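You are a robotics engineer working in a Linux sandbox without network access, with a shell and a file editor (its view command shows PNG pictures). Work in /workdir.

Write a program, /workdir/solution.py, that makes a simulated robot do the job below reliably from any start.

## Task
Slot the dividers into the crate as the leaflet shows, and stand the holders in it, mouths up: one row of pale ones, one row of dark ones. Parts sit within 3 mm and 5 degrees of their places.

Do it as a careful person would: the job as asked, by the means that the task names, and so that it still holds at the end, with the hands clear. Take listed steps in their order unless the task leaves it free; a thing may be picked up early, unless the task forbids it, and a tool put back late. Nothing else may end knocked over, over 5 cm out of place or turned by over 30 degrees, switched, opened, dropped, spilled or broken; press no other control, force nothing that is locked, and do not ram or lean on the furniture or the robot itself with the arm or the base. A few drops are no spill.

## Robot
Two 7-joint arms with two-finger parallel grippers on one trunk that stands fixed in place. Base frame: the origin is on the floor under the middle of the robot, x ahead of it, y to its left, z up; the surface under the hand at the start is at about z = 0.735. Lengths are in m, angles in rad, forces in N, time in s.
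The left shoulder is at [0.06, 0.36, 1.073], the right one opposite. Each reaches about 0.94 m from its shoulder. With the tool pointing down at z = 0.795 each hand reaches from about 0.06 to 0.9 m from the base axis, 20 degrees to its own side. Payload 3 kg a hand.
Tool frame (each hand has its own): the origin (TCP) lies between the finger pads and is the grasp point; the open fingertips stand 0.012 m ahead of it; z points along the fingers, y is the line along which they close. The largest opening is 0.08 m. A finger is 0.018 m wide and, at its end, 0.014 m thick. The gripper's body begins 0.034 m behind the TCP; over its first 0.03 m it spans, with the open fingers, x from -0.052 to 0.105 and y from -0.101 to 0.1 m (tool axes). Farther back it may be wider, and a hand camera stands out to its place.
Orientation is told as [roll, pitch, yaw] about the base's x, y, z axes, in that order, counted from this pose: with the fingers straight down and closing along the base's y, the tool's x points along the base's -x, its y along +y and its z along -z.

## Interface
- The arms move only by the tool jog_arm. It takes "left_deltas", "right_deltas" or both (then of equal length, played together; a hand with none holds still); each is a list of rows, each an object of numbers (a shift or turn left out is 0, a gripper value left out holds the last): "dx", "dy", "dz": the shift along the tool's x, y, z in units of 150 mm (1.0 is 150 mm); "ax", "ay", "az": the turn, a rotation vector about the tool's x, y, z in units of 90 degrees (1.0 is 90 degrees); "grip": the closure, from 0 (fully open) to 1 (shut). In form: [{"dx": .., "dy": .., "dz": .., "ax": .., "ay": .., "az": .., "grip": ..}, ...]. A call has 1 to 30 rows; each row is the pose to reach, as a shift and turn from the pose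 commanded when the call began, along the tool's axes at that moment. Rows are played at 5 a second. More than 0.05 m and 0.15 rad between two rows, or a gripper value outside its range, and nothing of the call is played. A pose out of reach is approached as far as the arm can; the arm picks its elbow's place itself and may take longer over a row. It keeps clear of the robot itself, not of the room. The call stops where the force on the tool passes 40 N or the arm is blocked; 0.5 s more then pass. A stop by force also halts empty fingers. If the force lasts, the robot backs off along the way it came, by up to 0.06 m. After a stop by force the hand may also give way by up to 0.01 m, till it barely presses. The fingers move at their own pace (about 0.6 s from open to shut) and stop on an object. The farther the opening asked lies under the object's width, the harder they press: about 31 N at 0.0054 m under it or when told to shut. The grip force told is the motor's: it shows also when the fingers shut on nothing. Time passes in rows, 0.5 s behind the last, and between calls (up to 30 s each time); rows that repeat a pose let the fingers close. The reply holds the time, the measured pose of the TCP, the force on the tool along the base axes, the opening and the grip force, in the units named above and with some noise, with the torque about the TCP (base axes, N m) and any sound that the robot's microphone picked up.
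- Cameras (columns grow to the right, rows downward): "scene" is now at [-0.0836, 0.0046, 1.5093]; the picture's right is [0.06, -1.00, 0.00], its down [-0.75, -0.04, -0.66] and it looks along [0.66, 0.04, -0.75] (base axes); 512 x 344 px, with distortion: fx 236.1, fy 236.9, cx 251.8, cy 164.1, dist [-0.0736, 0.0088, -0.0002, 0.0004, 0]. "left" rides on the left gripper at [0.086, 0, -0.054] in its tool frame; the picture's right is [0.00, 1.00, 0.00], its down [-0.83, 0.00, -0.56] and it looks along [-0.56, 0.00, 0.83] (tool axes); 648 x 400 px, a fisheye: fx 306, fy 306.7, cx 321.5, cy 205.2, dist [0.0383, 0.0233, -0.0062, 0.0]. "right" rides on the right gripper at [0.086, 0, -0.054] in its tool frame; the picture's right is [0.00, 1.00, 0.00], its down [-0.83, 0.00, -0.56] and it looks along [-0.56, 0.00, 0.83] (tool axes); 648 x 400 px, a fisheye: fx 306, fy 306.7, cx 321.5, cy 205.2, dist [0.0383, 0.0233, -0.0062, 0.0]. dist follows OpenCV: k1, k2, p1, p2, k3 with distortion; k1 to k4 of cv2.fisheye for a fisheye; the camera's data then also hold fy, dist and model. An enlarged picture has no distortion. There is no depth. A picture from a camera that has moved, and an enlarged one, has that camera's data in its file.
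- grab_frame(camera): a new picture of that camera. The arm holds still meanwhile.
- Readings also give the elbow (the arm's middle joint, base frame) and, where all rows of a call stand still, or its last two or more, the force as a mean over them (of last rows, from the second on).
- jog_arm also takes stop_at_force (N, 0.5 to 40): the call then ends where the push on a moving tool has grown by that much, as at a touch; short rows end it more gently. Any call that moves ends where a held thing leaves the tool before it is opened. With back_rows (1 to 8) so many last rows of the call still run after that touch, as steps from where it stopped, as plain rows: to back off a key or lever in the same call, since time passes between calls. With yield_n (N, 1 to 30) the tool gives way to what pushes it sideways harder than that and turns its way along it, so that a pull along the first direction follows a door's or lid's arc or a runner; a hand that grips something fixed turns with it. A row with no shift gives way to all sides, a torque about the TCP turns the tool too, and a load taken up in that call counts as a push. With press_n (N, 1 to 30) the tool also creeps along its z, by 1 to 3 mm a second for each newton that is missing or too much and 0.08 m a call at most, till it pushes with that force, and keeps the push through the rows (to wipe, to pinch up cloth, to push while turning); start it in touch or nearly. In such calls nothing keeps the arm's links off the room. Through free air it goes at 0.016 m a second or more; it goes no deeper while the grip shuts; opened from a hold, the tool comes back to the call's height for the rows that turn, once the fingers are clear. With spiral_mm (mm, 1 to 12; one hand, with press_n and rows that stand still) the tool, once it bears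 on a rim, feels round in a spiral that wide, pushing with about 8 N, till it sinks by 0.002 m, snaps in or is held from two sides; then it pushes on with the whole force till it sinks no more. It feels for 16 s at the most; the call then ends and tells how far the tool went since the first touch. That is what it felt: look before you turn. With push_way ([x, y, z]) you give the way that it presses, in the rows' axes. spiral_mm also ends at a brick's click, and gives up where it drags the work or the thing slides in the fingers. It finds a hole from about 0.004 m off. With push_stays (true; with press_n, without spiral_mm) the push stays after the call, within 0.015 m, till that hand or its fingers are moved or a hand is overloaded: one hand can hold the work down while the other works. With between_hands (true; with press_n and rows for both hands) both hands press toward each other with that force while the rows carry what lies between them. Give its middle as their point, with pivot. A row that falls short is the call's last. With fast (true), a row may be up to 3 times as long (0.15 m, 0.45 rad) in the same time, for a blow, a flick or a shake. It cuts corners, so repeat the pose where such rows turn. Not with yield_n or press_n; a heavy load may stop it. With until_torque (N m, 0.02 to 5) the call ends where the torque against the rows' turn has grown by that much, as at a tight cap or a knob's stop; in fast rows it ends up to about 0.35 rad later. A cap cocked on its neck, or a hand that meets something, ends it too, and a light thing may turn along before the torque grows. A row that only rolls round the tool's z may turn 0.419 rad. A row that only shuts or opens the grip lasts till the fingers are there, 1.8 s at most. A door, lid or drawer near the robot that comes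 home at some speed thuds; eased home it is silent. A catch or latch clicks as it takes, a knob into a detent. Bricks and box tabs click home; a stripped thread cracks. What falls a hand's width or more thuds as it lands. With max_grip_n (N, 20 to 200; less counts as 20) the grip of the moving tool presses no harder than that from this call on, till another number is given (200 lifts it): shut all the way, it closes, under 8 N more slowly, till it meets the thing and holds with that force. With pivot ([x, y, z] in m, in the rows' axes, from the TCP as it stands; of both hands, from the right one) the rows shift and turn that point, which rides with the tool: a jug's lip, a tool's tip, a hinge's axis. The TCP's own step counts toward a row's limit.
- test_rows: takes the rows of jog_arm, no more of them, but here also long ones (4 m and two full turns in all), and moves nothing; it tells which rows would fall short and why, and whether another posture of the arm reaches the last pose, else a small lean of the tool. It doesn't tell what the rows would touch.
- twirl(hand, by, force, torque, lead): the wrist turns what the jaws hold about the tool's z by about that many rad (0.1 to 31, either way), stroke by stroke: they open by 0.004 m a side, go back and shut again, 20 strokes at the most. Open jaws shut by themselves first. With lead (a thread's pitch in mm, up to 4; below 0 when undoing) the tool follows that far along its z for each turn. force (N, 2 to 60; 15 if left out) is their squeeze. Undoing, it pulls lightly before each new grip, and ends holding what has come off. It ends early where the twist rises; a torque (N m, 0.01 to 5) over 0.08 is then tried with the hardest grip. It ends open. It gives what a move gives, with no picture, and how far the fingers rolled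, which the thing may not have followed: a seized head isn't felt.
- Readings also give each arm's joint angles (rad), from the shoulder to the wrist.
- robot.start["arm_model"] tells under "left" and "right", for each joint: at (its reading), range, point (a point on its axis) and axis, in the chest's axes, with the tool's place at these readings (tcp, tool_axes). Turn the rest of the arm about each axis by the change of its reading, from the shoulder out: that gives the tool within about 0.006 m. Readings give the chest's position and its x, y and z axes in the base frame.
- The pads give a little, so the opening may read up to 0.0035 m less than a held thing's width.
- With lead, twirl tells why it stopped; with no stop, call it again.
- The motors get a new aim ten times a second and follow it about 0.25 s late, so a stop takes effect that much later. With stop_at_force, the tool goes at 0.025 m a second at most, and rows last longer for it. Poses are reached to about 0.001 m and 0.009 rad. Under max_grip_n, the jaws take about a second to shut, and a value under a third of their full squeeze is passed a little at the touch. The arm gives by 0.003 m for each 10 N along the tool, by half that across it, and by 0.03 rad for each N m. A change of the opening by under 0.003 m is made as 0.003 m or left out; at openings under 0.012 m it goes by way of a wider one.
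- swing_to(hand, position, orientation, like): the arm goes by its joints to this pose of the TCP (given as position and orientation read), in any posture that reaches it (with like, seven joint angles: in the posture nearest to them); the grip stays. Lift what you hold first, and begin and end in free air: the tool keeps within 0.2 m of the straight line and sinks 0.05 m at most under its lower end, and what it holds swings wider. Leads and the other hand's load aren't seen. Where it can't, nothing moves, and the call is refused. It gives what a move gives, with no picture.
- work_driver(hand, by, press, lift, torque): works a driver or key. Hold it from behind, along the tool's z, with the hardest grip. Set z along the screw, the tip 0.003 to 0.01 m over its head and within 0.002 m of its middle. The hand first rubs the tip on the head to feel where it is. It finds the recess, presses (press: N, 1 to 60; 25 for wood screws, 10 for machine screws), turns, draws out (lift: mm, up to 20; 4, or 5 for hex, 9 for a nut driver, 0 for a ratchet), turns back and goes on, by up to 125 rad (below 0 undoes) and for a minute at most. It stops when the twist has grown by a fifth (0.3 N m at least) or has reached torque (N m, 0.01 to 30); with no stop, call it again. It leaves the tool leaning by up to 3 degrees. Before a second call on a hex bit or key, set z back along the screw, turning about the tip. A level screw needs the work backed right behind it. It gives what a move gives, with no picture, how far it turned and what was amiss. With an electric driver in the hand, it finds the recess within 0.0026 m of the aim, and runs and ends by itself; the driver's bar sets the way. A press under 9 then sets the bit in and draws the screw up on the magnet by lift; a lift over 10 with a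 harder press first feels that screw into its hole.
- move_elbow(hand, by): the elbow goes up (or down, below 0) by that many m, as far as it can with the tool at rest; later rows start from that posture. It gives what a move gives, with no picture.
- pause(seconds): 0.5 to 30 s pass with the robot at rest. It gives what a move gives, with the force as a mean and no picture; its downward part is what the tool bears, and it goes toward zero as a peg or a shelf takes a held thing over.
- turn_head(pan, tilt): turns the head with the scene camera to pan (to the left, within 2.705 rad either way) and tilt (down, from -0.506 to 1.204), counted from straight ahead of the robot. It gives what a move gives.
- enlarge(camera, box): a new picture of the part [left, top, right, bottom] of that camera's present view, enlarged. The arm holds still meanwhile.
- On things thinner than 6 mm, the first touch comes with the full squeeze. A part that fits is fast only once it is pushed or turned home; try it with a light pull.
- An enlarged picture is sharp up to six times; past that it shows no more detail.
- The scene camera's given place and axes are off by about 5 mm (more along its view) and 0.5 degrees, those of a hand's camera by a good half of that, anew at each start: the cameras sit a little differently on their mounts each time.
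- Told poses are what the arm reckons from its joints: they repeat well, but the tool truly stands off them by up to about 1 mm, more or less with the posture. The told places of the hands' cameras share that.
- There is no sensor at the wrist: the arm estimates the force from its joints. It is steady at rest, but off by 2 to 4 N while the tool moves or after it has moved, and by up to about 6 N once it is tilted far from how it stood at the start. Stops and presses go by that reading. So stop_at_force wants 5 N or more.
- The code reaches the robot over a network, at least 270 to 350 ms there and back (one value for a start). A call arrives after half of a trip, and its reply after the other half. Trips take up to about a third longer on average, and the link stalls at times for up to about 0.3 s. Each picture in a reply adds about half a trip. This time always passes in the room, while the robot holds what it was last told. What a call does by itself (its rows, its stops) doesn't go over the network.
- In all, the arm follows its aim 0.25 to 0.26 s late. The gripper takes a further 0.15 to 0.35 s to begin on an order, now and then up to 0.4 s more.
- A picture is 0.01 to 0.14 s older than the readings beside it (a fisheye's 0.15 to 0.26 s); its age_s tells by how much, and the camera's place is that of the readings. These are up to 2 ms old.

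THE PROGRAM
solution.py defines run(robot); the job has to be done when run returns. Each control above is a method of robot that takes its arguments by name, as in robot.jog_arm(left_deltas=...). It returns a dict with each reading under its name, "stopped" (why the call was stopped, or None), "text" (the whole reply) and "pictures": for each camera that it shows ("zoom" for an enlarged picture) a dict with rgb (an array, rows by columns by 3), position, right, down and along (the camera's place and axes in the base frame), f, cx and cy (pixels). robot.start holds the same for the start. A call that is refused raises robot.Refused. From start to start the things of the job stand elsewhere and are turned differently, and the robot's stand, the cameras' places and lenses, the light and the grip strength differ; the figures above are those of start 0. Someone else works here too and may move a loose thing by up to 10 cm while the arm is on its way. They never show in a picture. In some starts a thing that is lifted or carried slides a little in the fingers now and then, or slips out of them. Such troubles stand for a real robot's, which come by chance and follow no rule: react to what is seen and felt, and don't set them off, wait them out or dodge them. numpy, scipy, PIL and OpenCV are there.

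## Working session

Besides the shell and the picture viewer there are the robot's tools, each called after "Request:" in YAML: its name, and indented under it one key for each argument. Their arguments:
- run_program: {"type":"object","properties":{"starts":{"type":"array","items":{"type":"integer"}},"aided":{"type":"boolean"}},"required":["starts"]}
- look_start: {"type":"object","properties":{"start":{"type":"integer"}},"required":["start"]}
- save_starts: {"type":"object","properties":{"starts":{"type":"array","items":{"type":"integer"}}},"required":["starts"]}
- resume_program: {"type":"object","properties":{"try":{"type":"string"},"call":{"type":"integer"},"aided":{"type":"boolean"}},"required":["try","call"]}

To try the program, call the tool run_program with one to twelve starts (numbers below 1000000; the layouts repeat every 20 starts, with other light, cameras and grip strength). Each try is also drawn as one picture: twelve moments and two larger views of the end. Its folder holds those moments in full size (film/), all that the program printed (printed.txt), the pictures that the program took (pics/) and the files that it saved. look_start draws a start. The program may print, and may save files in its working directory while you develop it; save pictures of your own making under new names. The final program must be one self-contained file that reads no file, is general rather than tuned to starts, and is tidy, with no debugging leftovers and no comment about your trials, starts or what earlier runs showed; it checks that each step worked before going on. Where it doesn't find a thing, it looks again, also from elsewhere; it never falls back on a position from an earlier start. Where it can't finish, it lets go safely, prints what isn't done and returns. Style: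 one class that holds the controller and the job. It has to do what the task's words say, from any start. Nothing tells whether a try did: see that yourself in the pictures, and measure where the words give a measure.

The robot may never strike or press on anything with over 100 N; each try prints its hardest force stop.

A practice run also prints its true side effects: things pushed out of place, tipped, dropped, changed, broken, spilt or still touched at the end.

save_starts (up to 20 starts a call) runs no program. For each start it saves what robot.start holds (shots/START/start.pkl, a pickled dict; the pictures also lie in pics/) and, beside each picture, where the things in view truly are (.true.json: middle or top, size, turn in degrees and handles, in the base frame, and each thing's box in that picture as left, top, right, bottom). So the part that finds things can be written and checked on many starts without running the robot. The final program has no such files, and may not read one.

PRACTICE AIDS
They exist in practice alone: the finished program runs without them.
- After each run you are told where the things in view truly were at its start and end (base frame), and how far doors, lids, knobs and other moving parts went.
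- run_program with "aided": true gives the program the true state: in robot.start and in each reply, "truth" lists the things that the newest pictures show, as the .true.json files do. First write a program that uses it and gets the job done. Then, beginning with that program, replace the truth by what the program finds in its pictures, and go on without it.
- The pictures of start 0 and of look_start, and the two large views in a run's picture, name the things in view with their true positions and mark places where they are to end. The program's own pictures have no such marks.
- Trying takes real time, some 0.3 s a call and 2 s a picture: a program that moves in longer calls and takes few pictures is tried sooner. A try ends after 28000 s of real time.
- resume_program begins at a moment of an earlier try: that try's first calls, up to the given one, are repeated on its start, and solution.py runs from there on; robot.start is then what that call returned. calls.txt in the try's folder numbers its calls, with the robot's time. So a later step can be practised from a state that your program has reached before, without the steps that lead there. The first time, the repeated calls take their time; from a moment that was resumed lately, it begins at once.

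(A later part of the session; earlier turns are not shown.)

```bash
            back = turn((0, angle, 0))[:, 2]
            spot = z * UP + back * ((MODELS[kind].hull[0] @ back).max() - z * back[2] - 0.028)
            if abs(spot[0]) < 0.02 and 0.015 < spot[2] < 0.102:
                axes = turn((0, angle, 0)) @ turn((0, 0, yaw)) @ TOOL_DOWN
                grips.append(make_grip(frame(spot, axes), 2 * half_width(spot[2]), 1))
        return grips
    for k, x in enumerate((0.045, 0.11) if kind == "long" else (0.06,)):
        for side, back in product((-1, 1), (0.002, 0.0085)):
            axes = np.c_[(1, 0, 0), (0, 0, side), (0, -side, 0)]
            grips.append(make_grip(frame((x, side * back, BOARD_H / 2), axes), BOARD_H, k + 100 * back))
        grips.append(make_grip(frame((x, 0, 0.009)), BOARD_T, k + 1))
    return grips


class CrateJob:
    """Drives the robot through the job and keeps track of where the things are.

    A part is "loose", "held", "placed" or "lost". A loose part that doesn't stand upright on
    the table or in its rack is astray.
    """

    def __init__(self, robot):
        self.robot = robot
        self.readings = dict(robot.start)
        self.aim = {hand: self.tool(hand) for hand in HANDS}
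        self.errors = {camera: np.zeros(6) for camera in (*HANDS, "scene")}
        self.mount = {hand: inverse(self.tool(hand)) @ make_view(
            hand, robot.start["pictures"][hand], np.zeros(6)).told for hand in HANDS}
        self.overview = make_view("scene", robot.start["pictures"]["scene"], self.errors["scene"])
        self.held = {hand: None for hand in HANDS}
        self.rest_posture = {}
        self.crate = None
        self.fixtures, self.parts, self.spots = [], [], []

    # ---- moving

    def tool(self, hand):
        axes = Rotation.from_euler("xyz", self.readings[hand + "_orientation"]).as_matrix()
        return frame(self.readings[hand + "_position"], axes @ TOOL_DOWN)

    def opening(self, hand):
        return round(self.readings[hand + "_opening"], 4)

    def shoulder(self, hand):
        return np.add(self.readings["chest position"], self.robot.start["arm_model"][hand]["point"][0])

    def wrist_middle(self, hand, position):
        """The tool's yaw at this position when the last joint is in the middle of its range."""
        x, y, _ = position - self.shoulder(hand)
        return np.arctan2(y, x) + SIDE[hand] * np.mean(self.robot.start["arm_model"][hand]["range"][6])

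    def yaw_and_tilt(self, hand, pose):
        """Splits a tool pose into a yaw in the wrist's range and a tilt about a level axis."""
        _, _, z, w = Rotation.from_matrix(pose[:3, :3] @ TOOL_DOWN).as_quat()
        centre = self.wrist_middle(hand, pose[:3, 3])
        yaw = centre + wrap(2 * np.arctan2(z, w) - centre)
        return yaw, Rotation.from_matrix(turn((0, 0, -yaw)) @ pose[:3, :3] @ TOOL_DOWN).as_rotvec()

    def strain(self, hand, pose):
        """How awkward a tool pose is for the arm; over 1 it is taken as out of reach."""
        yaw, tilt = self.yaw_and_tilt(hand, pose)
        twisted = abs(yaw - self.wrist_middle(hand, pose[:3, 3]))
        span = np.linalg.norm((pose[:3, 3] - 0.21 * pose[:3, 2] - self.shoulder(hand)) * (1, 1, 0.9))
        return max((twisted / 2.55) ** 4, (span / 0.785) ** 12, (0.22 / span) ** 4,
                   (np.linalg.norm(tilt) / 1.25) ** 2)

    def line(self, hand, start, goal, step=0.04, turn_step=0.13, ease=True):
        """Tool poses along a straight line, one for each row."""
        (yaw_a, tilt_a), (yaw_b, tilt_b) = (self.yaw_and_tilt(hand, p) for p in (start, goal))
        angle = abs(yaw_b - yaw_a) + np.linalg.norm(tilt_b - tilt_a)
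        rows = max(np.linalg.norm(goal[:3, 3] - start[:3, 3]) / step, angle / turn_step)
        paces = np.ones(int(rows) + 1)
        if ease:
            paces = np.r_[0.33, 0.67, paces[1:], 0.67, 0.33]
        return [frame(start[:3, 3] + s * (goal[:3, 3] - start[:3, 3]),
                      turn((0, 0, yaw_a + s * (yaw_b - yaw_a)))
                      @ turn(tilt_a + s * (tilt_b - tilt_a)) @ TOOL_DOWN)
                for s in np.cumsum(paces) / paces.sum()]

    def row(self, hand, pose, opening=None):
        values = untwist(inverse(self.aim[hand]) @ pose) / np.repeat((0.15, np.pi / 2), 3)
        row = dict(zip(("dx", "dy", "dz", "ax", "ay", "az"), values.tolist()))
        return row if opening is None else dict(row, grip=1 - opening / MAX_OPENING)

    def play(self, hand, poses, opening=None, **options):
        """Plays tool poses as rows. Returns whether the arm got to the last one."""
        while poses:
            angles = [np.linalg.norm(untwist(inverse(self.aim[hand]) @ p)[3:]) for p in poses[:30]]
            count = next((k for k, angle in enumerate(angles) if angle > 2.9), len(angles))
            rows = [self.row(hand, pose, opening) for pose in poses[:count]]
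            goal, poses = poses[count - 1], poses[count:]
            reply = self.robot.jog_arm(**{hand + "_deltas": rows}, **options)
            self.readings.update(reply)
            miss = untwist(inverse(goal) @ self.tool(hand))
            if reply["stopped"] or np.linalg.norm(miss[:3]) > 0.005 or np.linalg.norm(miss[3:]) > 0.04:
                self.aim[hand] = self.tool(hand)
                return False
            self.aim[hand] = goal
        return True

    def move(self, hand, goal, step=0.04, **options):
        return self.play(hand, self.line(hand, self.aim[hand], goal, step), **options)

    def rise(self, hand, by, step=0.03):
        return self.move(hand, upright(0, 0, by) @ self.aim[hand], step)

    def back_off(self, hand, by):
        return self.move(hand, self.aim[hand] @ upright(0, 0, -by), 0.02)

    def set_opening(self, hand, opening):
        self.play(hand, [self.aim[hand]] * 3, opening)

    def in_reach(self, hand, stops):
        """Asks the robot whether the hand can go from where it is through these poses."""
        stops = [self.aim[hand], *stops]
        poses = [pose for a, b in zip(stops, stops[1:]) for pose in self.line(hand, a, b, 0.3, 0.8, False)]
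        try:
            reply = self.robot.test_rows(**{hand + "_deltas": [self.row(hand, p) for p in poses[:30]]})
        except self.robot.Refused:
            return False
        return "fall short" not in reply["text"]

    def things(self, without=()):
        """Everything known to stand on the table."""
        return [thing for thing in (self.crate, *self.fixtures, *self.parts)
                if thing and thing.state in ("loose", "placed")
                and not any(thing is other for other in without)]

    def clearance(self, points, poses, without=()):
        """How near points that ride on the tool come to the table and the things on it."""
        obstacles = np.vstack([hulls(self.things(without)), [TABLE_TOP]])
        return distances(np.vstack([carry(pose, points) for pose in poses]), obstacles).min()

    def outline(self, hand):
        """Points all over the hand and its load, in the tool frame."""
        load = self.held[hand]
        points = hand_skin(round(self.opening(hand), 2))
        return np.vstack([points, carry(load.grasp, skin(load.model.hull, 0.012))]) if load else points

    def cross(self, hand, goal, opening=None):
        """Goes up, across and down to a pose in free air, round or over the leaflet."""
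        start, points = self.aim[hand], self.outline(hand)
        hang = max(-(points @ pose[2, :3]).min() for pose in (start, *self.line(hand, start, goal)))
        lowest = max(SAFE_LEVEL + hang, min(start[2, 3], goal[2, 3]))
        routes = []
        for level, back in ((lowest, 0), (lowest, 0.08), (lowest, 0.16), (lowest + 0.06, 0),
                            (max(lowest, TABLE + LEAFLET_H + hang + 0.03), 0)):
            stops = [upright(0, 0, max(0, level - p[2, 3])) @ p for p in (start, goal)]
            if back:
                stops[1:1] = [upright(-back if p[0, 3] > 0.4 + back else 0, 0, 0) @ p for p in stops]
            across = [pose for a, b in zip(stops, stops[1:]) for pose in self.line(hand, a, b, 0.03)]
            routes.append((self.clearance(points, across), [start, *stops, goal]))
            if routes[-1][0] > 0.015:
                break
        stops = max(routes, key=lambda route: route[0])[1]
        poses = [pose for a, b in zip(stops, stops[1:]) if not np.allclose(a, b, atol=1e-4)
                 for pose in self.line(hand, a, b)]
        return self.play(hand, poses + [goal], opening)

    def travel(self, hand, goal, opening=None):
        self.park(OTHER[hand])
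        return self.cross(hand, goal, opening)

    def park(self, *hands):
        """Takes hands to the sides, out of the other's way and of the head camera's."""
        for hand in hands:
            yaw = -0.3 * SIDE[hand]
            rest = frame((0.44, 0.50 * SIDE[hand], 1.12), turn((0, 0, yaw)) @ TOOL_DOWN)
            if np.allclose(self.aim[hand], rest, atol=0.02):
                continue
            there = self.cross(hand, rest)
            joints = self.readings[hand + "_joint angles"]
            posture = self.rest_posture.setdefault(hand, joints) if there else self.rest_posture.get(hand)
            if posture and np.abs(np.subtract(joints, posture)).max() > 0.7 and self.aim[hand][2, 3] > 1.05:
                try:
                    self.readings.update(self.robot.swing_to(hand=hand, position=rest[:3, 3].tolist(),
                                                             orientation=[0, 0, yaw], like=posture))
                except self.robot.Refused:
                    continue
                self.aim[hand] = self.tool(hand)

    # ---- taking pictures

    def view_of(self, camera, picture):
        view = make_view(camera, picture, self.errors[camera])
        solids = []
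        for hand in HANDS:
            if hand == camera:
                view.tool, view.opening = view.told @ inverse(self.mount[hand]), self.opening(hand)
                gripper = carry(view.tool, hand_solids(view.opening))
                solids += [gripper[0], *gripper[4:]]
            else:
                tool, elbow = self.tool(hand), np.array(self.readings[hand + "_elbow"])
                solids += [*carry(tool, hand_solids(self.opening(hand))),
                           beam(self.shoulder(hand), elbow, 0.065),
                           beam(elbow, carry(tool, (0, 0, -0.21)), 0.06)]
        view.hands = np.array(solids)
        return view

    def look(self, camera):
        return self.view_of(camera, self.robot.grab_frame(camera=camera)["pictures"][camera])

    def zoom(self, point, width):
        """An enlarged picture of the head camera round a point; `width` is in its pixels."""
        rows, columns = self.overview.lit.shape
        size = np.array([width, width * rows / columns])
        corner = np.clip(project(self.overview, point) - size / 2, 0, (columns, rows) - size)
        box = [int(value) for value in (*corner, *(corner + size))]
        return self.view_of("scene", self.robot.enlarge(camera="scene", box=box)["pictures"]["zoom"])

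    def zoom_on(self, thing):
        return self.zoom(carry(thing.pose, middle(thing.model)), 110)

    def look_around(self):
        """Pictures of the whole work area, from the head and from the parked hands."""
        self.park(*HANDS)
        return ([self.zoom((x, y, TABLE + 0.08), 150) for x, y in product((0.4, 0.7), (-0.43, 0.02, 0.47))]
                + [self.look(hand) for hand in HANDS])

    def study(self, hand, centre, yaws):
        """Pictures of a spot on the table, taken by a hand from several sides."""
        views = []
        for yaw in yaws:
            poses = [upright(centre[0] - back, centre[1], TABLE + 0.27, yaw) @ frame((-0.04, 0, 0), TOOL_DOWN)
                     for back in np.arange(0, 0.3, 0.03)]
            for pose in poses:
                if self.strain(hand, pose) < 1 and self.clearance(self.outline(hand), [pose]) > 0.03:
                    self.travel(hand, pose, MAX_OPENING)
                    views.append(self.look(hand))
                    break
        return views

    def study_spot(self, centre):
        """Pictures of a spot from the nearer hand and from the head."""
        hand = "left" if centre[1] > 0 else "right"
        yaw = self.wrist_middle(hand, np.array([*centre[:2], TABLE]))
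        views = self.study(hand, centre, yaw + SIDE[hand] * np.array([-2.0, 0, 2.0]))
        self.park(*HANDS)
        return views + [self.zoom((*centre[:2], TABLE + 0.05), 150)]

    # ---- finding and measuring things

    @staticmethod
    def new_thing(kind, pose):
        return Record(kind=kind, model=MODELS[kind], pose=pose, state="loose", astray=False,
                      score=0.0, place=None, grip=None, grasp=None, failures=[])

    def stands_free(self, thing, pose):
        """Whether a thing at this pose would keep out of the other things."""
        points = skin(thing.model.hull, 0.006)
        inner = points + np.clip(middle(thing.model) - points, -0.003, 0.003)
        return distances(carry(pose, inner), self.hiding(thing)).min() > -0.001

    def hiding(self, thing):
        """The solids that may hide a thing: all other things, the held ones included."""
        return hulls(self.things([thing]) + [load for load in self.held.values()
                                             if load and load is not thing])

    def colour_of(self, views, holder):
        ring = np.array([(s * (MOUTH - 0.003), t, HOLDER_H - RIM_SAG + 0.001) for s in (-1, 1)
                         for t in np.linspace(-0.012, 0.012, 7)])
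        rim = carry(holder.pose, np.vstack([ring, ring[:, [1, 0, 2]]]))
        return "pale" if tone(views, rim, self.hiding(holder)).mean() > 105 else "dark"

    def standing(self, views, kind, region, yaws=None, count=8, step=0.0015, without=()):
        """Fitted guesses at where things of this kind stand upright in a region, the best first."""
        model = MODELS[kind]
        z = TABLE + RACK_FLOOR * (kind in ("long", "short"))
        if yaws is None:
            yaws = np.arange(0, 90, 3) if kind in HOLDERS else np.arange(0, 180, 1.5)
        found = []
        for _, x, y, yaw in search(views, model.points[model.top] + z * UP, model.ways[model.top],
                                   region, np.radians(yaws), count, step):
            thing = self.new_thing(kind, upright(x, y, z, yaw))
            if self.stands_free(thing, thing.pose):
                fit = fit_pose(views, model, thing.pose, self.hiding(thing), FLAT, (8, 5, 3, 2, 2))
                thing.pose, thing.score = fit.pose, fit.score
                found.append(thing)
        return sorted(found, key=lambda thing: -thing.score)

    def calibrate(self, views, things, reaches):
        """Finds the cameras' mounting errors from pictures of the same things and of the pads."""
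        starts = [thing.pose for thing in things]
        hiding = [self.hiding(thing) for thing in things]
        pads = [(Record(**{**vars(view), "hands": NO_SOLIDS}), PADS[side],
                 view.tool @ upright(0, side * view.opening / 2, 0), NO_SOLIDS)
                for view in views if view.camera in HANDS for side in PADS]

        def scenes(values):
            for error, value in zip(self.errors.values(), values[:18].reshape(3, 6)):
                error[:] = value
            for thing, start, (x, y, yaw) in zip(things, starts, values[18:].reshape(-1, 3)):
                thing.pose = start @ upright(x, y, 0, yaw)
            return pads + [(view, thing.model, thing.pose, solids)
                           for thing, solids in zip(things, hiding) for view in views]

        spread = [*(3 * [0.003] + 3 * [0.005]) * 2, *3 * [0.006], *3 * [0.009],
                  *(0.01, 0.01, 0.05) * len(things)]
        start = np.r_[np.concatenate(list(self.errors.values())), np.zeros(3 * len(things))]
        scenes(fit_edges(scenes, spread, reaches, start)[0])

    def find_crate(self, views, region):
        """Looks for the crate in a region. Its y axis is made to point away from the robot."""
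        known, self.crate = self.crate, None
        found = self.standing(views, "crate", region, np.arange(-180, 0, 2), 3, 0.002)
        self.trace("crate", found[:2])
        self.crate = found[0] if found and found[0].score > 0.3 else known
        return self.crate is not known

    def get_bearings(self):
        """Finds the crate, the leaflet and the parts, and calibrates the cameras on them."""
        views, centre = self.look_around(), ((0.33, 0.85), (-0.3, 0.35))
        self.fixtures = self.standing([self.look("scene")], "leaflet", ((0.6, 1.15), (-0.4, 0.4)),
                                      np.arange(-130, -50, 1.5), 10, 0.004)[:1]
        head = [view for view in views if view.camera == "scene"]
        if not (self.find_crate(head, centre) or self.find_crate(self.study_spot((0.5, 0.0)), centre)):
            return False
        seen_by_head = self.crate.pose[:3, 3].copy()
        close = [view for hand in HANDS for view in self.study(
            hand, seen_by_head, heading(self.crate.pose) + np.pi / 2 - SIDE[hand] * np.array([-0.2, 1.25, 2.7]))]
        self.find_crate(close, centre)
        self.calibrate(close, [self.crate], (14, 12, 10, 8, 6, 4, 3, 2))
        shift = self.crate.pose[:3, 3] - seen_by_head
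        if np.linalg.norm(shift) < 0.03:
            self.errors["scene"][:3] = shift @ self.overview.told[:3, :3]
        views = self.look_around()
        self.calibrate(views + close, [self.crate], (6, 5, 4, 3, 2, 2))
        self.trace("calibrated", self.errors, self.crate, self.fixtures)
        for kind, count in (("pale", 24), ("long", 8), ("short", 30)):
            for thing in self.standing(views, kind, WORK_AREA, count=count):
                thing.kind = self.colour_of(views, thing) if kind in HOLDERS else kind
                wanted = sum(part.kind == thing.kind for part in self.parts) < COUNTS[thing.kind]
                if wanted and thing.score > 0.45 and self.stands_free(thing, thing.pose):
                    self.parts.append(thing)
        self.calibrate(views + close, [self.crate, *self.parts], (5, 4, 3, 2, 2))
        self.trace("calibrated", self.errors, self.crate, self.parts)
        self.fixtures += [self.new_thing(part.kind + " rack", part.pose) for part in self.parts
                          if part.kind not in HOLDERS]
        xs, ys, _ = np.transpose([thing.pose[:3, 3] for thing in (self.crate, *self.parts)])
        self.spots = np.array(list(product(np.arange(xs.min(), xs[0] + 0.12, 0.02),
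                                           np.arange(ys.min(), ys.max() + 0.01, 0.02), [TABLE + 0.015])))
        for kind, count in COUNTS.items():
            for _ in range(count - sum(part.kind == kind for part in self.parts)):
                self.parts.append(self.new_thing(kind, self.crate.pose))
                self.parts[-1].state = "lost"
        return True

    def update_crate(self, views):
        """Measures the crate again, searching for it if it was moved. Returns success."""
        crate, model = self.crate, self.crate.model
        placed = [part for part in self.parts if part.state == "placed"]
        dividers = [part for part in placed if part.kind not in HOLDERS]
        for part in dividers:
            model = joined(model, part.model, part.place)

        def refine(pose):
            for part in placed:
                part.pose = pose @ inverse(crate.pose) @ part.pose
            crate.pose = pose
            others = self.things([crate, *dividers]) + [load for load in self.held.values() if load]
            return fit_pose(views, model, pose, hulls(others), NEARLY_FLAT, (8, 5, 3, 2, 2))

        before = crate.pose
        fit = refine(before)
        if fit.score < 0.6:
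            x, y, _ = before[:3, 3]
            rim = crate.model.top
            for _, x, y, yaw in search(views, crate.model.points[rim] + TABLE * UP, crate.model.ways[rim],
                                       ((x - 0.13, x + 0.13), (y - 0.13, y + 0.13)),
                                       heading(before) + np.radians(np.arange(-40, 40, 2)), 6, 0.002):
                fit = max(fit, refine(upright(x, y, TABLE, yaw)), key=lambda f: f.score)
        self.trace("crate", crate, fit.score, untwist(inverse(before) @ fit.pose))
        found = fit.score > GOOD_FIT
        refine(upright(*fit.pose[:2, 3], TABLE, heading(fit.pose)) if found else before)
        return found

    def update(self, part, views):
        """Measures a loose part again where it was last seen. Returns whether it is there."""
        fit = fit_pose(views, part.model, part.pose, self.hiding(part), FREE if part.astray else NEARLY_FLAT,
                       (8, 5, 3, 2, 2), frame(middle(part.model)))
        self.trace("update", part, fit.score, untwist(inverse(part.pose) @ fit.pose))
        if fit.score > GOOD_FIT:
            part.pose = fit.pose if part.astray else upright(*fit.pose[:2, 3], part.pose[2, 3], heading(fit.pose))
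        return fit.score > GOOD_FIT

    def find_standing(self, part, views, centre, span):
        """Looks for a lost part that stands upright near a point. Returns success."""
        for guess in self.standing(views, part.kind, [(at - span, at + span) for at in centre[:2]]):
            same = part.kind not in HOLDERS or self.colour_of(views, guess) == part.kind
            if guess.score > 0.55 and same:
                part.pose, part.state, part.astray = guess.pose, "loose", False
                self.trace("standing", guess)
                return True
        return False

    def find_fallen(self, part, views, centre):
        """Looks for a lost part in any orientation near a point. Returns success."""
        model, others, pivot = part.model, self.hiding(part), frame(middle(part.model))

        def best(poses, reaches):
            fits = [fit_pose(views, model, pose, others, FREE, reaches, pivot) for pose in poses]
            self.trace("fits", " ".join(f"{fit.score:.2f}" for fit in fits))
            return sorted((fit for fit in fits if self.stands_free(part, fit.pose)),
                          key=lambda fit: -fit.score * fit.count / (fit.count + 60))

        flips = [pivot @ turned(*vector) @ inverse(pivot) for vector in ((0, 0, 0), (np.pi, 0, 0))]
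        fits = best(search_space(views, model, centre, others, 24), (10, 8, 6, 4, 3))
        fits = best([fit.pose @ flip for fit in fits[:4] for flip in flips], (8, 6, 4, 3, 2, 2))
        if not fits or fits[0].score < GOOD_FIT:
            return False
        part.pose, part.state, part.astray = fits[0].pose, "loose", True
        self.trace("fallen", part, fits[0])
        return True

    def find_lost(self):
        """Checks all loose things, then searches for the lost ones, from near to far."""
        views = self.look_around()
        self.update_crate(views)
        for part in self.parts:
            if part.state == "loose" and not self.update(part, views):
                part.state = "lost"
        lost = [part for part in self.parts if part.state == "lost"]
        lost = [part for part in lost if not self.find_standing(part, views, part.pose[:3, 3], 0.2)]
        for part in lost:
            last = carry(part.pose, middle(part.model))[:2]
            areas = sorted(product((0.42, 0.7), (-0.45, -0.15, 0.15, 0.45)),
                           key=lambda area: np.linalg.norm(area - last))
            for centre in (last, *areas):
                views = self.study_spot(centre)
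                if self.find_standing(part, views, centre, 0.17) or self.find_fallen(part, views, centre):
                    break
            else:
                return False
        return True

    def measure_load(self, hand, views):
        """Measures how the part lies in the fingers, where it can slide and swivel between the
        pads. Returns how far its corners have moved there since it was last measured."""
        load, tool = self.held[hand], views[0].tool
        others, clasp = hulls(self.things()), inverse(load.grip.pose)

        def refine(grasp, reaches):
            return fit_pose(views, load.model, tool @ grasp, others, IN_FINGERS, reaches, inverse(grasp))

        before = untwist(load.grasp @ load.grip.pose) * (1, 0, 1, 0, 1, 0)
        fit = refine(twist(before) @ clasp, (5, 4, 3, 2, 2))
        grasps = np.array([twist(before + (x, 0, z, 0, pitch, 0)) @ clasp for x, z, pitch in product(
            np.linspace(-0.012, 0.012, 17), np.linspace(-0.006, 0.015, 15), np.linspace(-0.3, 0.3, 25))])
        scores, pose = np.zeros(len(grasps)), tool @ load.grasp
        for view in views:
            seen = in_sight(view, carry(pose, load.model.points),
                            np.vstack([carry(pose, load.model.solids), others]))
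            if seen.sum() > 10:
                scores += scan(view, load.model, tool @ grasps, seen, 1.5)
        other = max((refine(grasps[k], (6, 4, 3, 2, 2)) for k in np.argsort(-scores)[:5]),
                    key=lambda f: f.score)
        self.trace("  fits", fit.score, other.score, untwist(inverse(tool) @ other.pose @ load.grip.pose))
        if other.score > fit.score + 0.08:
            fit = other
        if fit.score > GOOD_FIT:
            load.grasp = inverse(tool) @ fit.pose
        load.pose = tool @ load.grasp
        self.trace("load", load, fit.score, untwist(load.grasp @ load.grip.pose))
        after = untwist(load.grasp @ load.grip.pose) * (1, 0, 1, 0, 1, 0)
        corners = carry(clasp, load.model.hull[0])
        return np.abs(carry(twist(after), corners) - carry(twist(before), corners)).max()

    # ---- planning

    def free_places(self, kind):
        """The empty places for this kind in the crate's frame, from left to right."""
        if kind == "long":
            places = [upright(0, 0, CRATE_FLOOR)]
        elif kind == "short":
            places = [upright(k * PITCH, 0, CRATE_FLOOR, np.pi / 2) for k in (-1, 0, 1)]
        else:
            row = PITCH / 2 if kind == "pale" else -PITCH / 2
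            places = [upright(k * PITCH, row, CRATE_FLOOR) for k in (-1.5, -0.5, 0.5, 1.5)]
        taken = [part.place for part in self.parts if part.state == "placed"]
        return [place for place in places if not any(np.allclose(place, t) for t in taken)]

    @staticmethod
    def approach(tool):
        """Tool poses that sample the ways to and from a working pose."""
        return ([tool @ upright(0, 0, -back) for back in (0, 0.03, 0.06, 0.10)]
                + [upright(0, 0, up) @ tool for up in (0.04, 0.14)])

    def cost(self, hand, tool, grip, without):
        """The cost of gripping or letting go at a tool pose."""
        poses = self.approach(tool)
        strain = max(self.strain(hand, poses[k]) for k in (0, 3, -1))
        if strain > 1:
            return 5 * UNFIT + strain
        room = self.clearance(hand_skin(grip.opening), poses, without)
        return strain + (UNFIT - 100 * room if room < 0.003 else 200 * max(0, 0.012 - room))

    def pickups(self, part, grips, without):
        """All fit ways to take a part with one of these grips, the cheapest first."""
        plans = []
        for hand, grip, symmetry in product(HANDS, grips, symmetries(part.kind)):
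            tool = part.pose @ symmetry @ grip.pose
            cost = (self.cost(hand, tool, grip, [part, *without]) + grip.cost
                    + 2 * np.linalg.norm(tool[:3, 3] - self.shoulder(hand))
                    + sum(3 for h, failed in part.failures if h == hand and np.allclose(failed, tool, atol=0.02)))
            if cost < UNFIT:
                plans.append(Record(cost=cost, hand=hand, part=part, grip=grip, symmetry=symmetry,
                                    tools=[tool], goal=None, taker=None))
        return sorted(plans, key=lambda plan: plan.cost)

    def best_place(self, hand, part, grip, grasp, without=()):
        """(cost, place, the same place turned to suit the hand) for a part that a hand holds."""
        places = self.free_places(part.kind)[::SIDE[hand]]
        strays = hulls([p for p in self.things([part, *without]) if p.astray])
        options = []
        for (k, place), symmetry in product(enumerate(places), symmetries(part.kind)):
            pose = self.crate.pose @ place @ symmetry
            body = np.vstack([carry(upright(0, 0, z) @ pose, skin(part.model.hull, 0.01)) for z in (0, 0.06)])
            cost = self.cost(hand, pose @ inverse(grasp), grip, [part, *without]) + 3 * k
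            options.append((cost + UNFIT * (distances(body, strays).min() < 0.001), place, place @ symmetry))
            if symmetry[0, 0] < 0 and k == 0 and min(option[0] for option in options) < 1:
                break
        return min(options, key=lambda option: option[0])

    def direct_plans(self, part, without=()):
        """Plans that take a part straight into the crate."""
        plans, seen = [], []
        for plan in self.pickups(part, pinches(part.kind), without):
            if not any(hand == plan.hand and grip is plan.grip for hand, grip in seen):
                seen.append((plan.hand, plan.grip))
                cost, _, place = self.best_place(plan.hand, part, plan.grip, inverse(plan.grip.pose), without)
                plan.cost += cost
                plan.tools.append(self.crate.pose @ place @ inverse(inverse(plan.grip.pose)))
                plans.append(plan)
        return [plan for plan in plans if plan.cost < UNFIT]

    def free_spots(self, part, need):
        """A few bare spots on the table; while dividers are due, well away from their work."""
        room = distances(self.spots, self.hiding(part))
        busy = [p for p in self.parts if p.kind not in HOLDERS and p.state != "placed"]
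        away = distances(self.spots, hulls(busy + [self.crate])) if busy else 0.2
        rank = (np.minimum(room, need + 0.03) + 2 * np.minimum(away, 0.15)
                - 0.08 * np.linalg.norm(self.spots[:, :2] - (0.45, part.pose[1, 3] / 2), axis=1))
        spots = []
        for k in np.argsort(-rank):
            if room[k] > need and all(np.linalg.norm(self.spots[k] - spot) > 0.08 for spot in spots):
                spots.append(self.spots[k])
        return spots[:4]

    def best_rest(self, hand, holder, grip, grasp, without=()):
        """(cost, pose) for setting a holder on the table: upright if the grip allows, else lying."""
        lying = frame((-HOLDER_H / 2, 0, FOOT), turn((0, np.pi / 2 - TAPER, 0)))
        options = [(5 * UNFIT, None)]
        for rests, need, extra in (([np.eye(4)], 0.062, 0), ([lying @ s for s in symmetries("pale")], 0.085, 6)):
            rests = [rest for rest in rests if (rest @ inverse(grasp))[2, 2] < -0.4]
            for (k, (x, y, _)), rest, yaw in product(enumerate(self.free_spots(holder, need)), rests,
                                                     np.radians(np.arange(0, 360, 45))):
                pose = upright(x, y, TABLE, yaw) @ rest
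                cost = self.cost(hand, pose @ inverse(grasp), grip, [holder, *without])
                options.append((cost + extra + 0.5 * k + pose[0, 2], pose))
        return min(options, key=lambda option: option[0])

    @staticmethod
    def meeting(hand, grip, taker):
        """A divider's pose in mid-air at which this hand's grip and the other's both come from
        their own sides."""
        ways = np.array([grip.pose[:3, 2], taker.pose[:3, 2]])
        half = np.arccos(np.clip(ways[0] @ ways[1], -1, 1)) / 2
        wanted = [(0, -side * np.sin(half), -np.cos(half)) for side in (SIDE[hand], -SIDE[hand])]
        turns = [Rotation.align_vectors([*wanted, (ahead, 0, 0)], [*ways, (1, 0, 0)]) for ahead in (-1, 1)]
        axes = min(turns, key=lambda pair: round(pair[1], 3))[0].as_matrix()
        return frame((0.48, 0, 1.03) - axes @ (grip.pose[:3, 3] + taker.pose[:3, 3]) / 2, axes)

    def rescue_plans(self, part, without=()):
        """Plans that set a holder on a bare spot, or pass a divider to the other hand."""
        grips = rescue_grips(part.kind) + (pinches(part.kind) if part.kind in HOLDERS else [])
        plans = self.pickups(part, grips, without)[:16]
        for plan in plans:
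            if part.kind in HOLDERS:
                cost, plan.goal = self.best_rest(plan.hand, part, plan.grip, inverse(plan.grip.pose), without)
            else:
                plan.taker = next(grip for grip in pinches(part.kind)
                                  if plan.grip.pose[0, 3] - grip.pose[0, 3] > 0.079)
                plan.goal = self.meeting(plan.hand, plan.grip, plan.taker)
                cost = self.best_place(OTHER[plan.hand], part, plan.taker, inverse(plan.taker.pose), without)[0]
            plan.cost += cost
            if plan.cost < UNFIT:
                plan.tools.append(plan.goal @ plan.grip.pose)
        return [plan for plan in plans if plan.cost < UNFIT]

    def clearing_plans(self, part):
        """Plans that move a loose holder out of the way of the work on this part."""
        holders = [p for p in self.parts if p.kind in HOLDERS and p.state == "loose" and p is not part]
        plans = self.direct_plans(part, holders) or (self.rescue_plans(part, holders) if part.astray else [])
        if not plans:
            return []
        plan = min(plans, key=lambda plan: plan.cost)
        swept = np.vstack([carry(pose, hand_skin(plan.grip.opening))
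                           for tool in plan.tools for pose in self.approach(tool)])
        blocking = [p for p in holders if distances(swept, hulls([p])).min() < 0.005]
        return [plan for holder in blocking or [p for p in holders if p.astray]
                for plan in self.rescue_plans(holder)]

    def next_plan(self, kind):
        """The best next move toward placing a part of this kind; parts astray come first."""
        loose = [part for part in self.parts if part.kind == kind and part.state == "loose"]
        astray, standing = ([part for part in loose if part.astray == flag] for flag in (True, False))
        for planner, parts in ((self.direct_plans, astray), (self.rescue_plans, astray),
                               (self.clearing_plans, astray), (self.direct_plans, standing),
                               (self.clearing_plans, standing), (self.rescue_plans, standing)):
            for plan in sorted((p for part in parts for p in planner(part)), key=lambda p: p.cost)[:12]:
                self.park(OTHER[plan.hand])
                pick, put = plan.tools
                stops = [self.approach(pick)[3], pick, self.approach(pick)[-1], self.approach(put)[-1], put]
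                if self.in_reach(plan.hand, stops):
                    return plan
        return None

    # ---- handling parts

    def holding(self, hand):
        """Whether the part is still in the fingers; if not, it counts as lost."""
        load = self.held[hand]
        if load and abs(self.opening(hand) - load.grip.width) > 0.004 + 0.08 * load.grip.width:
            load.pose = self.tool(hand) @ load.grasp
            self.trace("lost", load, self.opening(hand))
            load.state, self.held[hand] = "lost", None
            self.set_opening(hand, max(load.grip.opening, min(self.opening(hand) + 0.01, MAX_OPENING)))
        return self.held[hand] is not None

    def close_on(self, hand, part, grip):
        """Shuts the fingers. Returns whether they hold the part as planned."""
        self.set_opening(hand, 0)
        self.trace("gripped", part, self.opening(hand), grip.width)
        if abs(self.opening(hand) - grip.width) > 0.003 + 0.05 * grip.width:
            self.set_opening(hand, grip.opening)
            return False
        part.state, part.grip, part.grasp, self.held[hand] = "held", grip, inverse(grip.pose), part
        return True

    def pick(self, plan):
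        """Looks at the part from near, grips it and lifts it. Returns success."""
        hand, part, grip, tool = plan.hand, plan.part, plan.grip, plan.tools[0]
        part.failures.append((hand, tool))
        hover = tool @ upright(0, 0, -0.10)
        hover[2, 3] += max(0, SAFE_LEVEL - 0.01 - carry(hover, hand_skin(grip.opening))[:, 2].min())
        if not self.travel(hand, hover, grip.opening):
            return False
        views = [self.look(hand)]
        if part.astray or part.kind not in HOLDERS:
            views.append(self.zoom_on(part))
        if not self.update(part, views):
            part.state = "lost"
            return False
        goal = part.pose @ plan.symmetry @ grip.pose
        if np.abs(goal - tool).max() > 0.002 and self.cost(hand, goal, grip, [part]) > UNFIT:
            return False
        self.move(hand, goal @ upright(0, 0, -0.10 if part.astray else -0.035))
        self.move(hand, goal, 0.005, stop_at_force=8)
        short_by = np.linalg.norm(goal[:3, 3] - self.tool(hand)[:3, 3])
        self.trace("descended", short_by)
        if short_by > 0.005 or not self.close_on(hand, part, grip):
            self.back_off(hand, 0.08)
            part.state = "lost"
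            return False
        part.failures.pop()
        way = part.pose[:3, 2] if lean(part.pose) < 0.5 else UP
        self.move(hand, frame(0.06 * way) @ self.aim[hand], 0.012)
        return self.holding(hand)

    def release(self, hand, pose):
        """Opens the fingers on a part that rests at this pose, and draws the hand back."""
        load = self.held[hand]
        self.set_opening(hand, load.grip.opening)
        load.state, load.pose, self.held[hand] = "loose", pose, None
        self.back_off(hand, 0.10)

    def align(self, hand, place, height, tolerance):
        """Brings the held part exactly over its place, going by the cameras. Returns success."""
        load = self.held[hand]
        for attempt in range(6):
            if not self.holding(hand):
                return False
            view = self.look(hand)
            load.pose = view.tool @ load.grasp
            self.measure_load(hand, [view] + ([] if load.kind in HOLDERS else [self.zoom_on(load)]))
            if not self.update_crate([view]):
                self.update_crate(self.look_around())
                return False
            goal = upright(0, 0, height) @ self.crate.pose @ place @ inverse(load.grasp)
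            ends = carry(load.grasp, load.model.hull[0, :4])
            off = np.abs(carry(goal, ends) - carry(view.tool, ends))[:, :2].max()
            self.trace("off", off)
            if off < tolerance + 0.0002 * attempt:
                return True
            if off > 0.03:
                return False
            self.move(hand, goal @ inverse(view.tool) @ self.aim[hand])
        return False

    def lower(self, hand, place, levels):
        """Lowers the held part into its place, checking at each level that it hasn't shifted in
        the fingers. Returns whether it sits on the crate's floor."""
        load, over = self.held[hand], self.aim[hand]
        seat = (self.crate.pose @ place @ inverse(load.grasp))[2, 3]
        for level in levels:
            goal = upright(0, 0, seat + level - over[2, 3]) @ over
            for force in (9,) if load.kind in HOLDERS else (10, 14, 18):
                self.move(hand, goal, 0.005, stop_at_force=force)
                left = self.tool(hand)[2, 3] - seat - max(level, 0)
                self.trace("lowered", level, left, self.readings[hand + "_ft_force"])
                if left < 0.002 or not self.holding(hand):
                    break
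            if not self.holding(hand) or self.measure_load(hand, [self.look(hand)]) > 0.003 or left > 0.003:
                return False
        return True

    def put(self, hand):
        """Puts the held part into the crate. Returns success."""
        load = self.held[hand]
        high = SAFE_LEVEL - TABLE - CRATE_FLOOR
        rim = CRATE_H - CRATE_FLOOR
        stages, levels = (([(high, 0.0008)], (0.02, -0.003)) if load.kind in HOLDERS
                          else ([(high, 0.003), (rim + 0.008, 0.0005)], (rim - 0.010, -0.003)))
        for _ in range(6):
            cost, place, suited = self.best_place(hand, load, load.grip, load.grasp)
            if cost > UNFIT or not self.holding(hand):
                return False
            if all(self.travel(hand, upright(0, 0, height) @ self.crate.pose @ suited @ inverse(load.grasp))
                   and self.align(hand, suited, height, tolerance) for height, tolerance in stages[:1]):
                for height, tolerance in stages[1:]:
                    self.move(hand, upright(0, 0, height) @ self.crate.pose @ suited @ inverse(load.grasp))
                if (all(self.align(hand, suited, *stage) for stage in stages[1:])
                        and self.lower(hand, suited, levels)):
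                    self.release(hand, self.crate.pose @ suited)
                    load.state, load.place, load.astray = "placed", place, False
                    view = self.look(hand)
                    self.update_crate([view])
                    return self.check(load, [view])
                self.rise(hand, 0.07, 0.01)
        return False

    def set_down(self, hand, goal):
        """Sets the held part down at a pose outside the crate."""
        load = self.held[hand]
        high = upright(0, 0, SAFE_LEVEL - TABLE) @ goal
        self.travel(hand, high @ inverse(load.grasp))
        if self.holding(hand):
            self.measure_load(hand, [self.look(hand)])
            self.move(hand, high @ inverse(load.grasp))
            self.move(hand, upright(0, 0, -0.004) @ goal @ inverse(load.grasp), 0.005, stop_at_force=8)
        if self.holding(hand):
            self.trace("set down", untwist(inverse(goal) @ self.tool(hand) @ load.grasp))
            self.release(hand, goal)
            load.astray = lean(goal) > 0.1
            if not self.update(load, [self.look(hand)]):
                load.state = "lost"

    def hand_over(self, plan):
        """Passes the held divider to the other hand. Returns success."""
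        giver, taker, part = plan.hand, OTHER[plan.hand], plan.part
        if not (self.travel(giver, plan.tools[1]) and self.holding(giver)):
            return False
        part.pose, part.astray = self.tool(giver) @ part.grasp, True
        if not self.cross(taker, part.pose @ plan.taker.pose @ upright(0, 0, -0.08), plan.taker.opening):
            return False
        views = [self.look(giver), self.look(taker), self.zoom_on(part)]
        self.measure_load(giver, views)
        self.update(part, [views[1], views[0], views[2]])
        goal = part.pose @ plan.taker.pose
        self.move(taker, goal @ upright(0, 0, -0.035))
        self.move(taker, goal, 0.005, stop_at_force=8)
        opening = part.grip.opening
        if not (self.holding(giver) and self.close_on(taker, part, plan.taker)):
            self.back_off(taker, 0.08)
            return False
        self.held[giver] = None
        self.set_opening(giver, opening)
        self.back_off(giver, 0.08)
        return self.holding(taker)

    def let_go(self, hand):
        """Sets down what the hand still holds: a holder on a bare spot, a divider in its rack."""
        if not self.holding(hand):
            return
        load = self.held[hand]
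        if load.kind in HOLDERS:
            goal = self.best_rest(hand, load, load.grip, load.grasp)[1]
        else:
            racks = [rack.pose @ symmetry for rack in self.fixtures for symmetry in symmetries(load.kind)
                     if rack.kind == load.kind + " rack" and self.stands_free(load, rack.pose)]
            goal = min(racks, default=None,
                       key=lambda pose: self.cost(hand, pose @ inverse(load.grasp), load.grip, [load]))
        if goal is None or self.cost(hand, goal @ inverse(load.grasp), load.grip, [load]) > UNFIT:
            x, y, _ = (self.free_spots(load, 0.05) or [load.pose[:3, 3]])[0]
            goal = upright(x, y, 0) @ frame(axes=self.tool(hand)[:3, :3]) @ load.grasp
            goal[2, 3] += TABLE - carry(goal, load.model.hull[0])[:, 2].min()
        self.set_down(hand, goal)

    def check(self, part, views):
        """Whether a placed part sits in its place. If not, it is loose or lost again."""
        place = self.crate.pose @ part.place
        pivot = frame(middle(part.model))
        fit = fit_pose(views, part.model, part.pose, self.hiding(part),
                       (0.003, 0.003, 0.004, 0.03, 0.03, 0.05), pivot=pivot)
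        miss = min((untwist(inverse(place @ symmetry @ pivot) @ fit.pose @ pivot)
                    for symmetry in symmetries(part.kind)), key=np.linalg.norm)
        self.trace("check", part, fit.score, miss)
        if fit.score < GOOD_FIT:
            part.state = "lost"
        elif np.linalg.norm(miss[:3]) > 0.0025 or np.linalg.norm(miss[3:]) > np.radians(3.5):
            part.state, part.pose, part.astray = "loose", fit.pose, True
        return part.state == "placed"

    def inspect(self, kinds):
        """Looks at the placed parts of these kinds from two sides. Returns whether all sit well."""
        hand = max(HANDS, key=lambda h: -abs(self.aim[h][1, 3] - self.crate.pose[1, 3]))
        yaw = heading(self.crate.pose) + np.pi / 2
        views = self.study(hand, self.crate.pose[:3, 3], yaw - SIDE[hand] * np.array([-0.5, 1.0]))
        if not views or not self.update_crate(views):
            views = self.look_around()
            self.update_crate(views)
        return all([self.check(part, views) for part in self.parts
                    if part.kind in kinds and part.state == "placed"])

    # ---- the job

    def trace(self, *items):
        pass

    def carry_out(self, plan):
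        hand = plan.hand
        if self.pick(plan):
            if plan.taker:
                if self.hand_over(plan):
                    self.put(OTHER[hand])
            elif plan.goal is None:
                self.put(hand)
            else:
                self.set_down(hand, plan.goal)
        for hand in HANDS:
            self.let_go(hand)

    def fill(self, kinds):
        """Places all parts of these kinds, kind after kind, and inspects them. Returns success."""
        for _ in range(40):
            if any(part.state == "lost" for part in self.parts) and not self.find_lost():
                return False
            kind = next((kind for kind in kinds if self.free_places(kind)), None)
            if kind is None:
                if self.inspect(kinds):
                    return True
                continue
            plan = self.next_plan(kind)
            if plan is None:
                return False
            self.trace("plan", plan.part, plan.hand, plan.cost, plan.grip.width, "goal" * (plan.goal is not None))
            self.carry_out(plan)
        return False

    def run(self):
        done = self.get_bearings() and self.fill(("long", "short")) and self.fill(HOLDERS)
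        self.park(*HANDS)
        if done:
            print("Done: the dividers and both rows of holders are in the crate.")
        else:
            print("Not done. Still to be put into the crate:",
                  {kind: len(self.free_places(kind)) for kind in COUNTS})


def run(robot):
    CrateJob(robot).run()
EOF
python3 - <<'EOF'
s=open('/workdir/src/c_job.py').read()
s=s.replace('self.crate.pose @ place @ inverse(inverse(plan.grip.pose))','self.crate.pose @ place @ plan.grip.pose')
s=s.replace('count=8, step=0.0015, without=()):','count=8, step=0.0015):')
open('/workdir/src/c_job.py','w').write(s)
s=open('/workdir/src/z_harness.py').read()
s=s.replace('''        c = carry(x.pose, (0, 0, _HH[x.kind])); t''','''        if "rack" in x.kind: return x.kind
        c = carry(x.pose, (0, 0, _HH[x.kind])); t''')
s=s.replace('''"has an f, cx" not in e]''','''"has an f, cx" not in e and "every row" not in e and "as was asked" not in e]''')
s=s.replace('''    if items[0] in ("truth", "lost"):
        print("   TRUTH", [(t["name"][:5], t["centre"], t["yaw"], t["tilt"]) for t in job.robot.truth])''','''    if items[0] in ("truth", "lost"):
        print("   TRUTH", [(t["name"][:5], t["centre"], t["yaw"], t["tilt"]) for t in job.robot.truth if t["tilt"]])''')
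s=s.replace('for p in l[2]["pictures"].values()','for p in l[2].get("pictures", {}).values()')
open('/workdir/src/z_harness.py','w').write(s)
EOF
./build.sh; cat > t9.py <<'EOF'
from replay import *
import sys,time,io,contextlib
out={}
for run in sys.argv[1:]:
    j=job(run,33); t=time.time()
    buf=io.StringIO()
    with contextlib.redirect_stdout(buf):
        j.get_bearings()
    txt=buf.getvalue().split('\n')
    import re
    errs=np.array([[float(x) for x in m] for l in txt[-14:] for m in re.findall(r'err (\S+),(\S+),\S+ (\S+)d',l)])
    print(run,round(time.time()-t),[p.state for p in j.parts].count('loose'),'min score %.2f'%min(p.score for p in j.parts),'mean',errs.mean(0).round(2),'max',np.abs(errs).max(0),{k:np.round(e*1000,1).tolist() for k,e in j.errors.items() if k!='scene'},flush=True)
    pickle.dump((j.errors,j.crate.pose,[(p.kind,p.pose) for p in j.parts]),open(f'/tmp/cal_{run}.pkl','wb'))
EOF
export OMP_NUM_THREADS=1; (python3 t9.py 007_start4 007_start5 008_start0 008_start1 008_start2 > /tmp/o1 2>&1 & python3 t9.py 008_start3 008_start6 008_start7 008_start8 008_start9 > /tmp/o2 2>&1; wait); cat /tmp/o1 /tmp/o2
```

```text
007_start4 25 12 min score 0.69 mean [22.76 -0.91  1.13] max [298.    8.2  15.1] {'left': [-1.6, -1.4, -4.3, -1.7, 10.7, -0.7], 'right': [1.1, -1.7, -0.6, -1.3, -3.3, -3.6]}
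007_start5 23 12 min score 0.67 mean [21.38 -0.22 -0.08] max [272.9   7.9   1.4] {'left': [1.8, 1.0, -1.1, 4.5, 3.1, 1.8], 'right': [0.8, 2.3, -1.1, 1.7, -0.5, -0.2]}
008_start0 24 12 min score 0.63 mean [ 6.15 15.41 -5.35] max [285.5 174.5  89.9] {'left': [-0.5, 0.1, 5.7, -4.5, -4.0, 2.4], 'right': [2.9, 0.1, -2.4, 1.6, 0.4, -1.0]}
008_start1 25 12 min score 0.60 mean [ 2.73 25.81  7.87] max [231.9 325.2  90. ] {'left': [-3.1, -0.3, 4.2, 0.4, 1.7, 0.8], 'right': [-2.6, 0.6, -2.7, -1.7, 0.7, -1.7]}
008_start2 24 12 min score 0.63 mean [18.09 -2.93 -0.43] max [233.2  41.2   7.1] {'left': [2.5, -1.2, -0.9, 0.1, 2.7, -2.0], 'right': [0.7, -0.8, -0.9, -6.4, 0.2, -3.9]}
008_start3 24 12 min score 0.55 mean [ 5.43 25.43 -5.82] max [ 70.3 327.6  78.3] {'left': [-1.4, 0.4, 0.1, -3.7, 0.3, 2.6], 'right': [0.4, 1.2, 5.2, 4.7, 0.6, 0.7]}
008_start6 23 12 min score 0.67 mean [18.44 -1.    0.74] max [238.1  23.2  10.3] {'left': [1.4, 2.4, 4.8, -1.8, 4.1, -1.4], 'right': [-0.6, 1.8, 2.7, 3.4, 2.7, 4.2]}
008_start7 24 12 min score 0.67 mean [ 2.88 23.99 -6.26] max [246.5 325.7  89.9] {'left': [2.2, -2.1, 3.9, -3.9, 4.0, -1.2], 'right': [1.3, 3.8, -0.6, -1.5, -2.5, -4.1]}
008_start8 26 12 min score 0.59 mean [-8.99 48.86  3.15] max [379.3 639.8  47.8] {'left': [0.8, 3.5, -1.3, -4.0, 5.8, 2.7], 'right': [0.0, 1.6, 0.1, 3.7, 1.9, -1.6]}
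008_start9 24 12 min score 0.67 mean [ 3.12 20.43 -6.49] max [253.4 252.9  89.9] {'left': [0.3, 0.5, -1.8, -1.6, 3.7, -3.7], 'right': [0.9, 0.1, -0.8, 1.3, -0.9, 0.1]}
```

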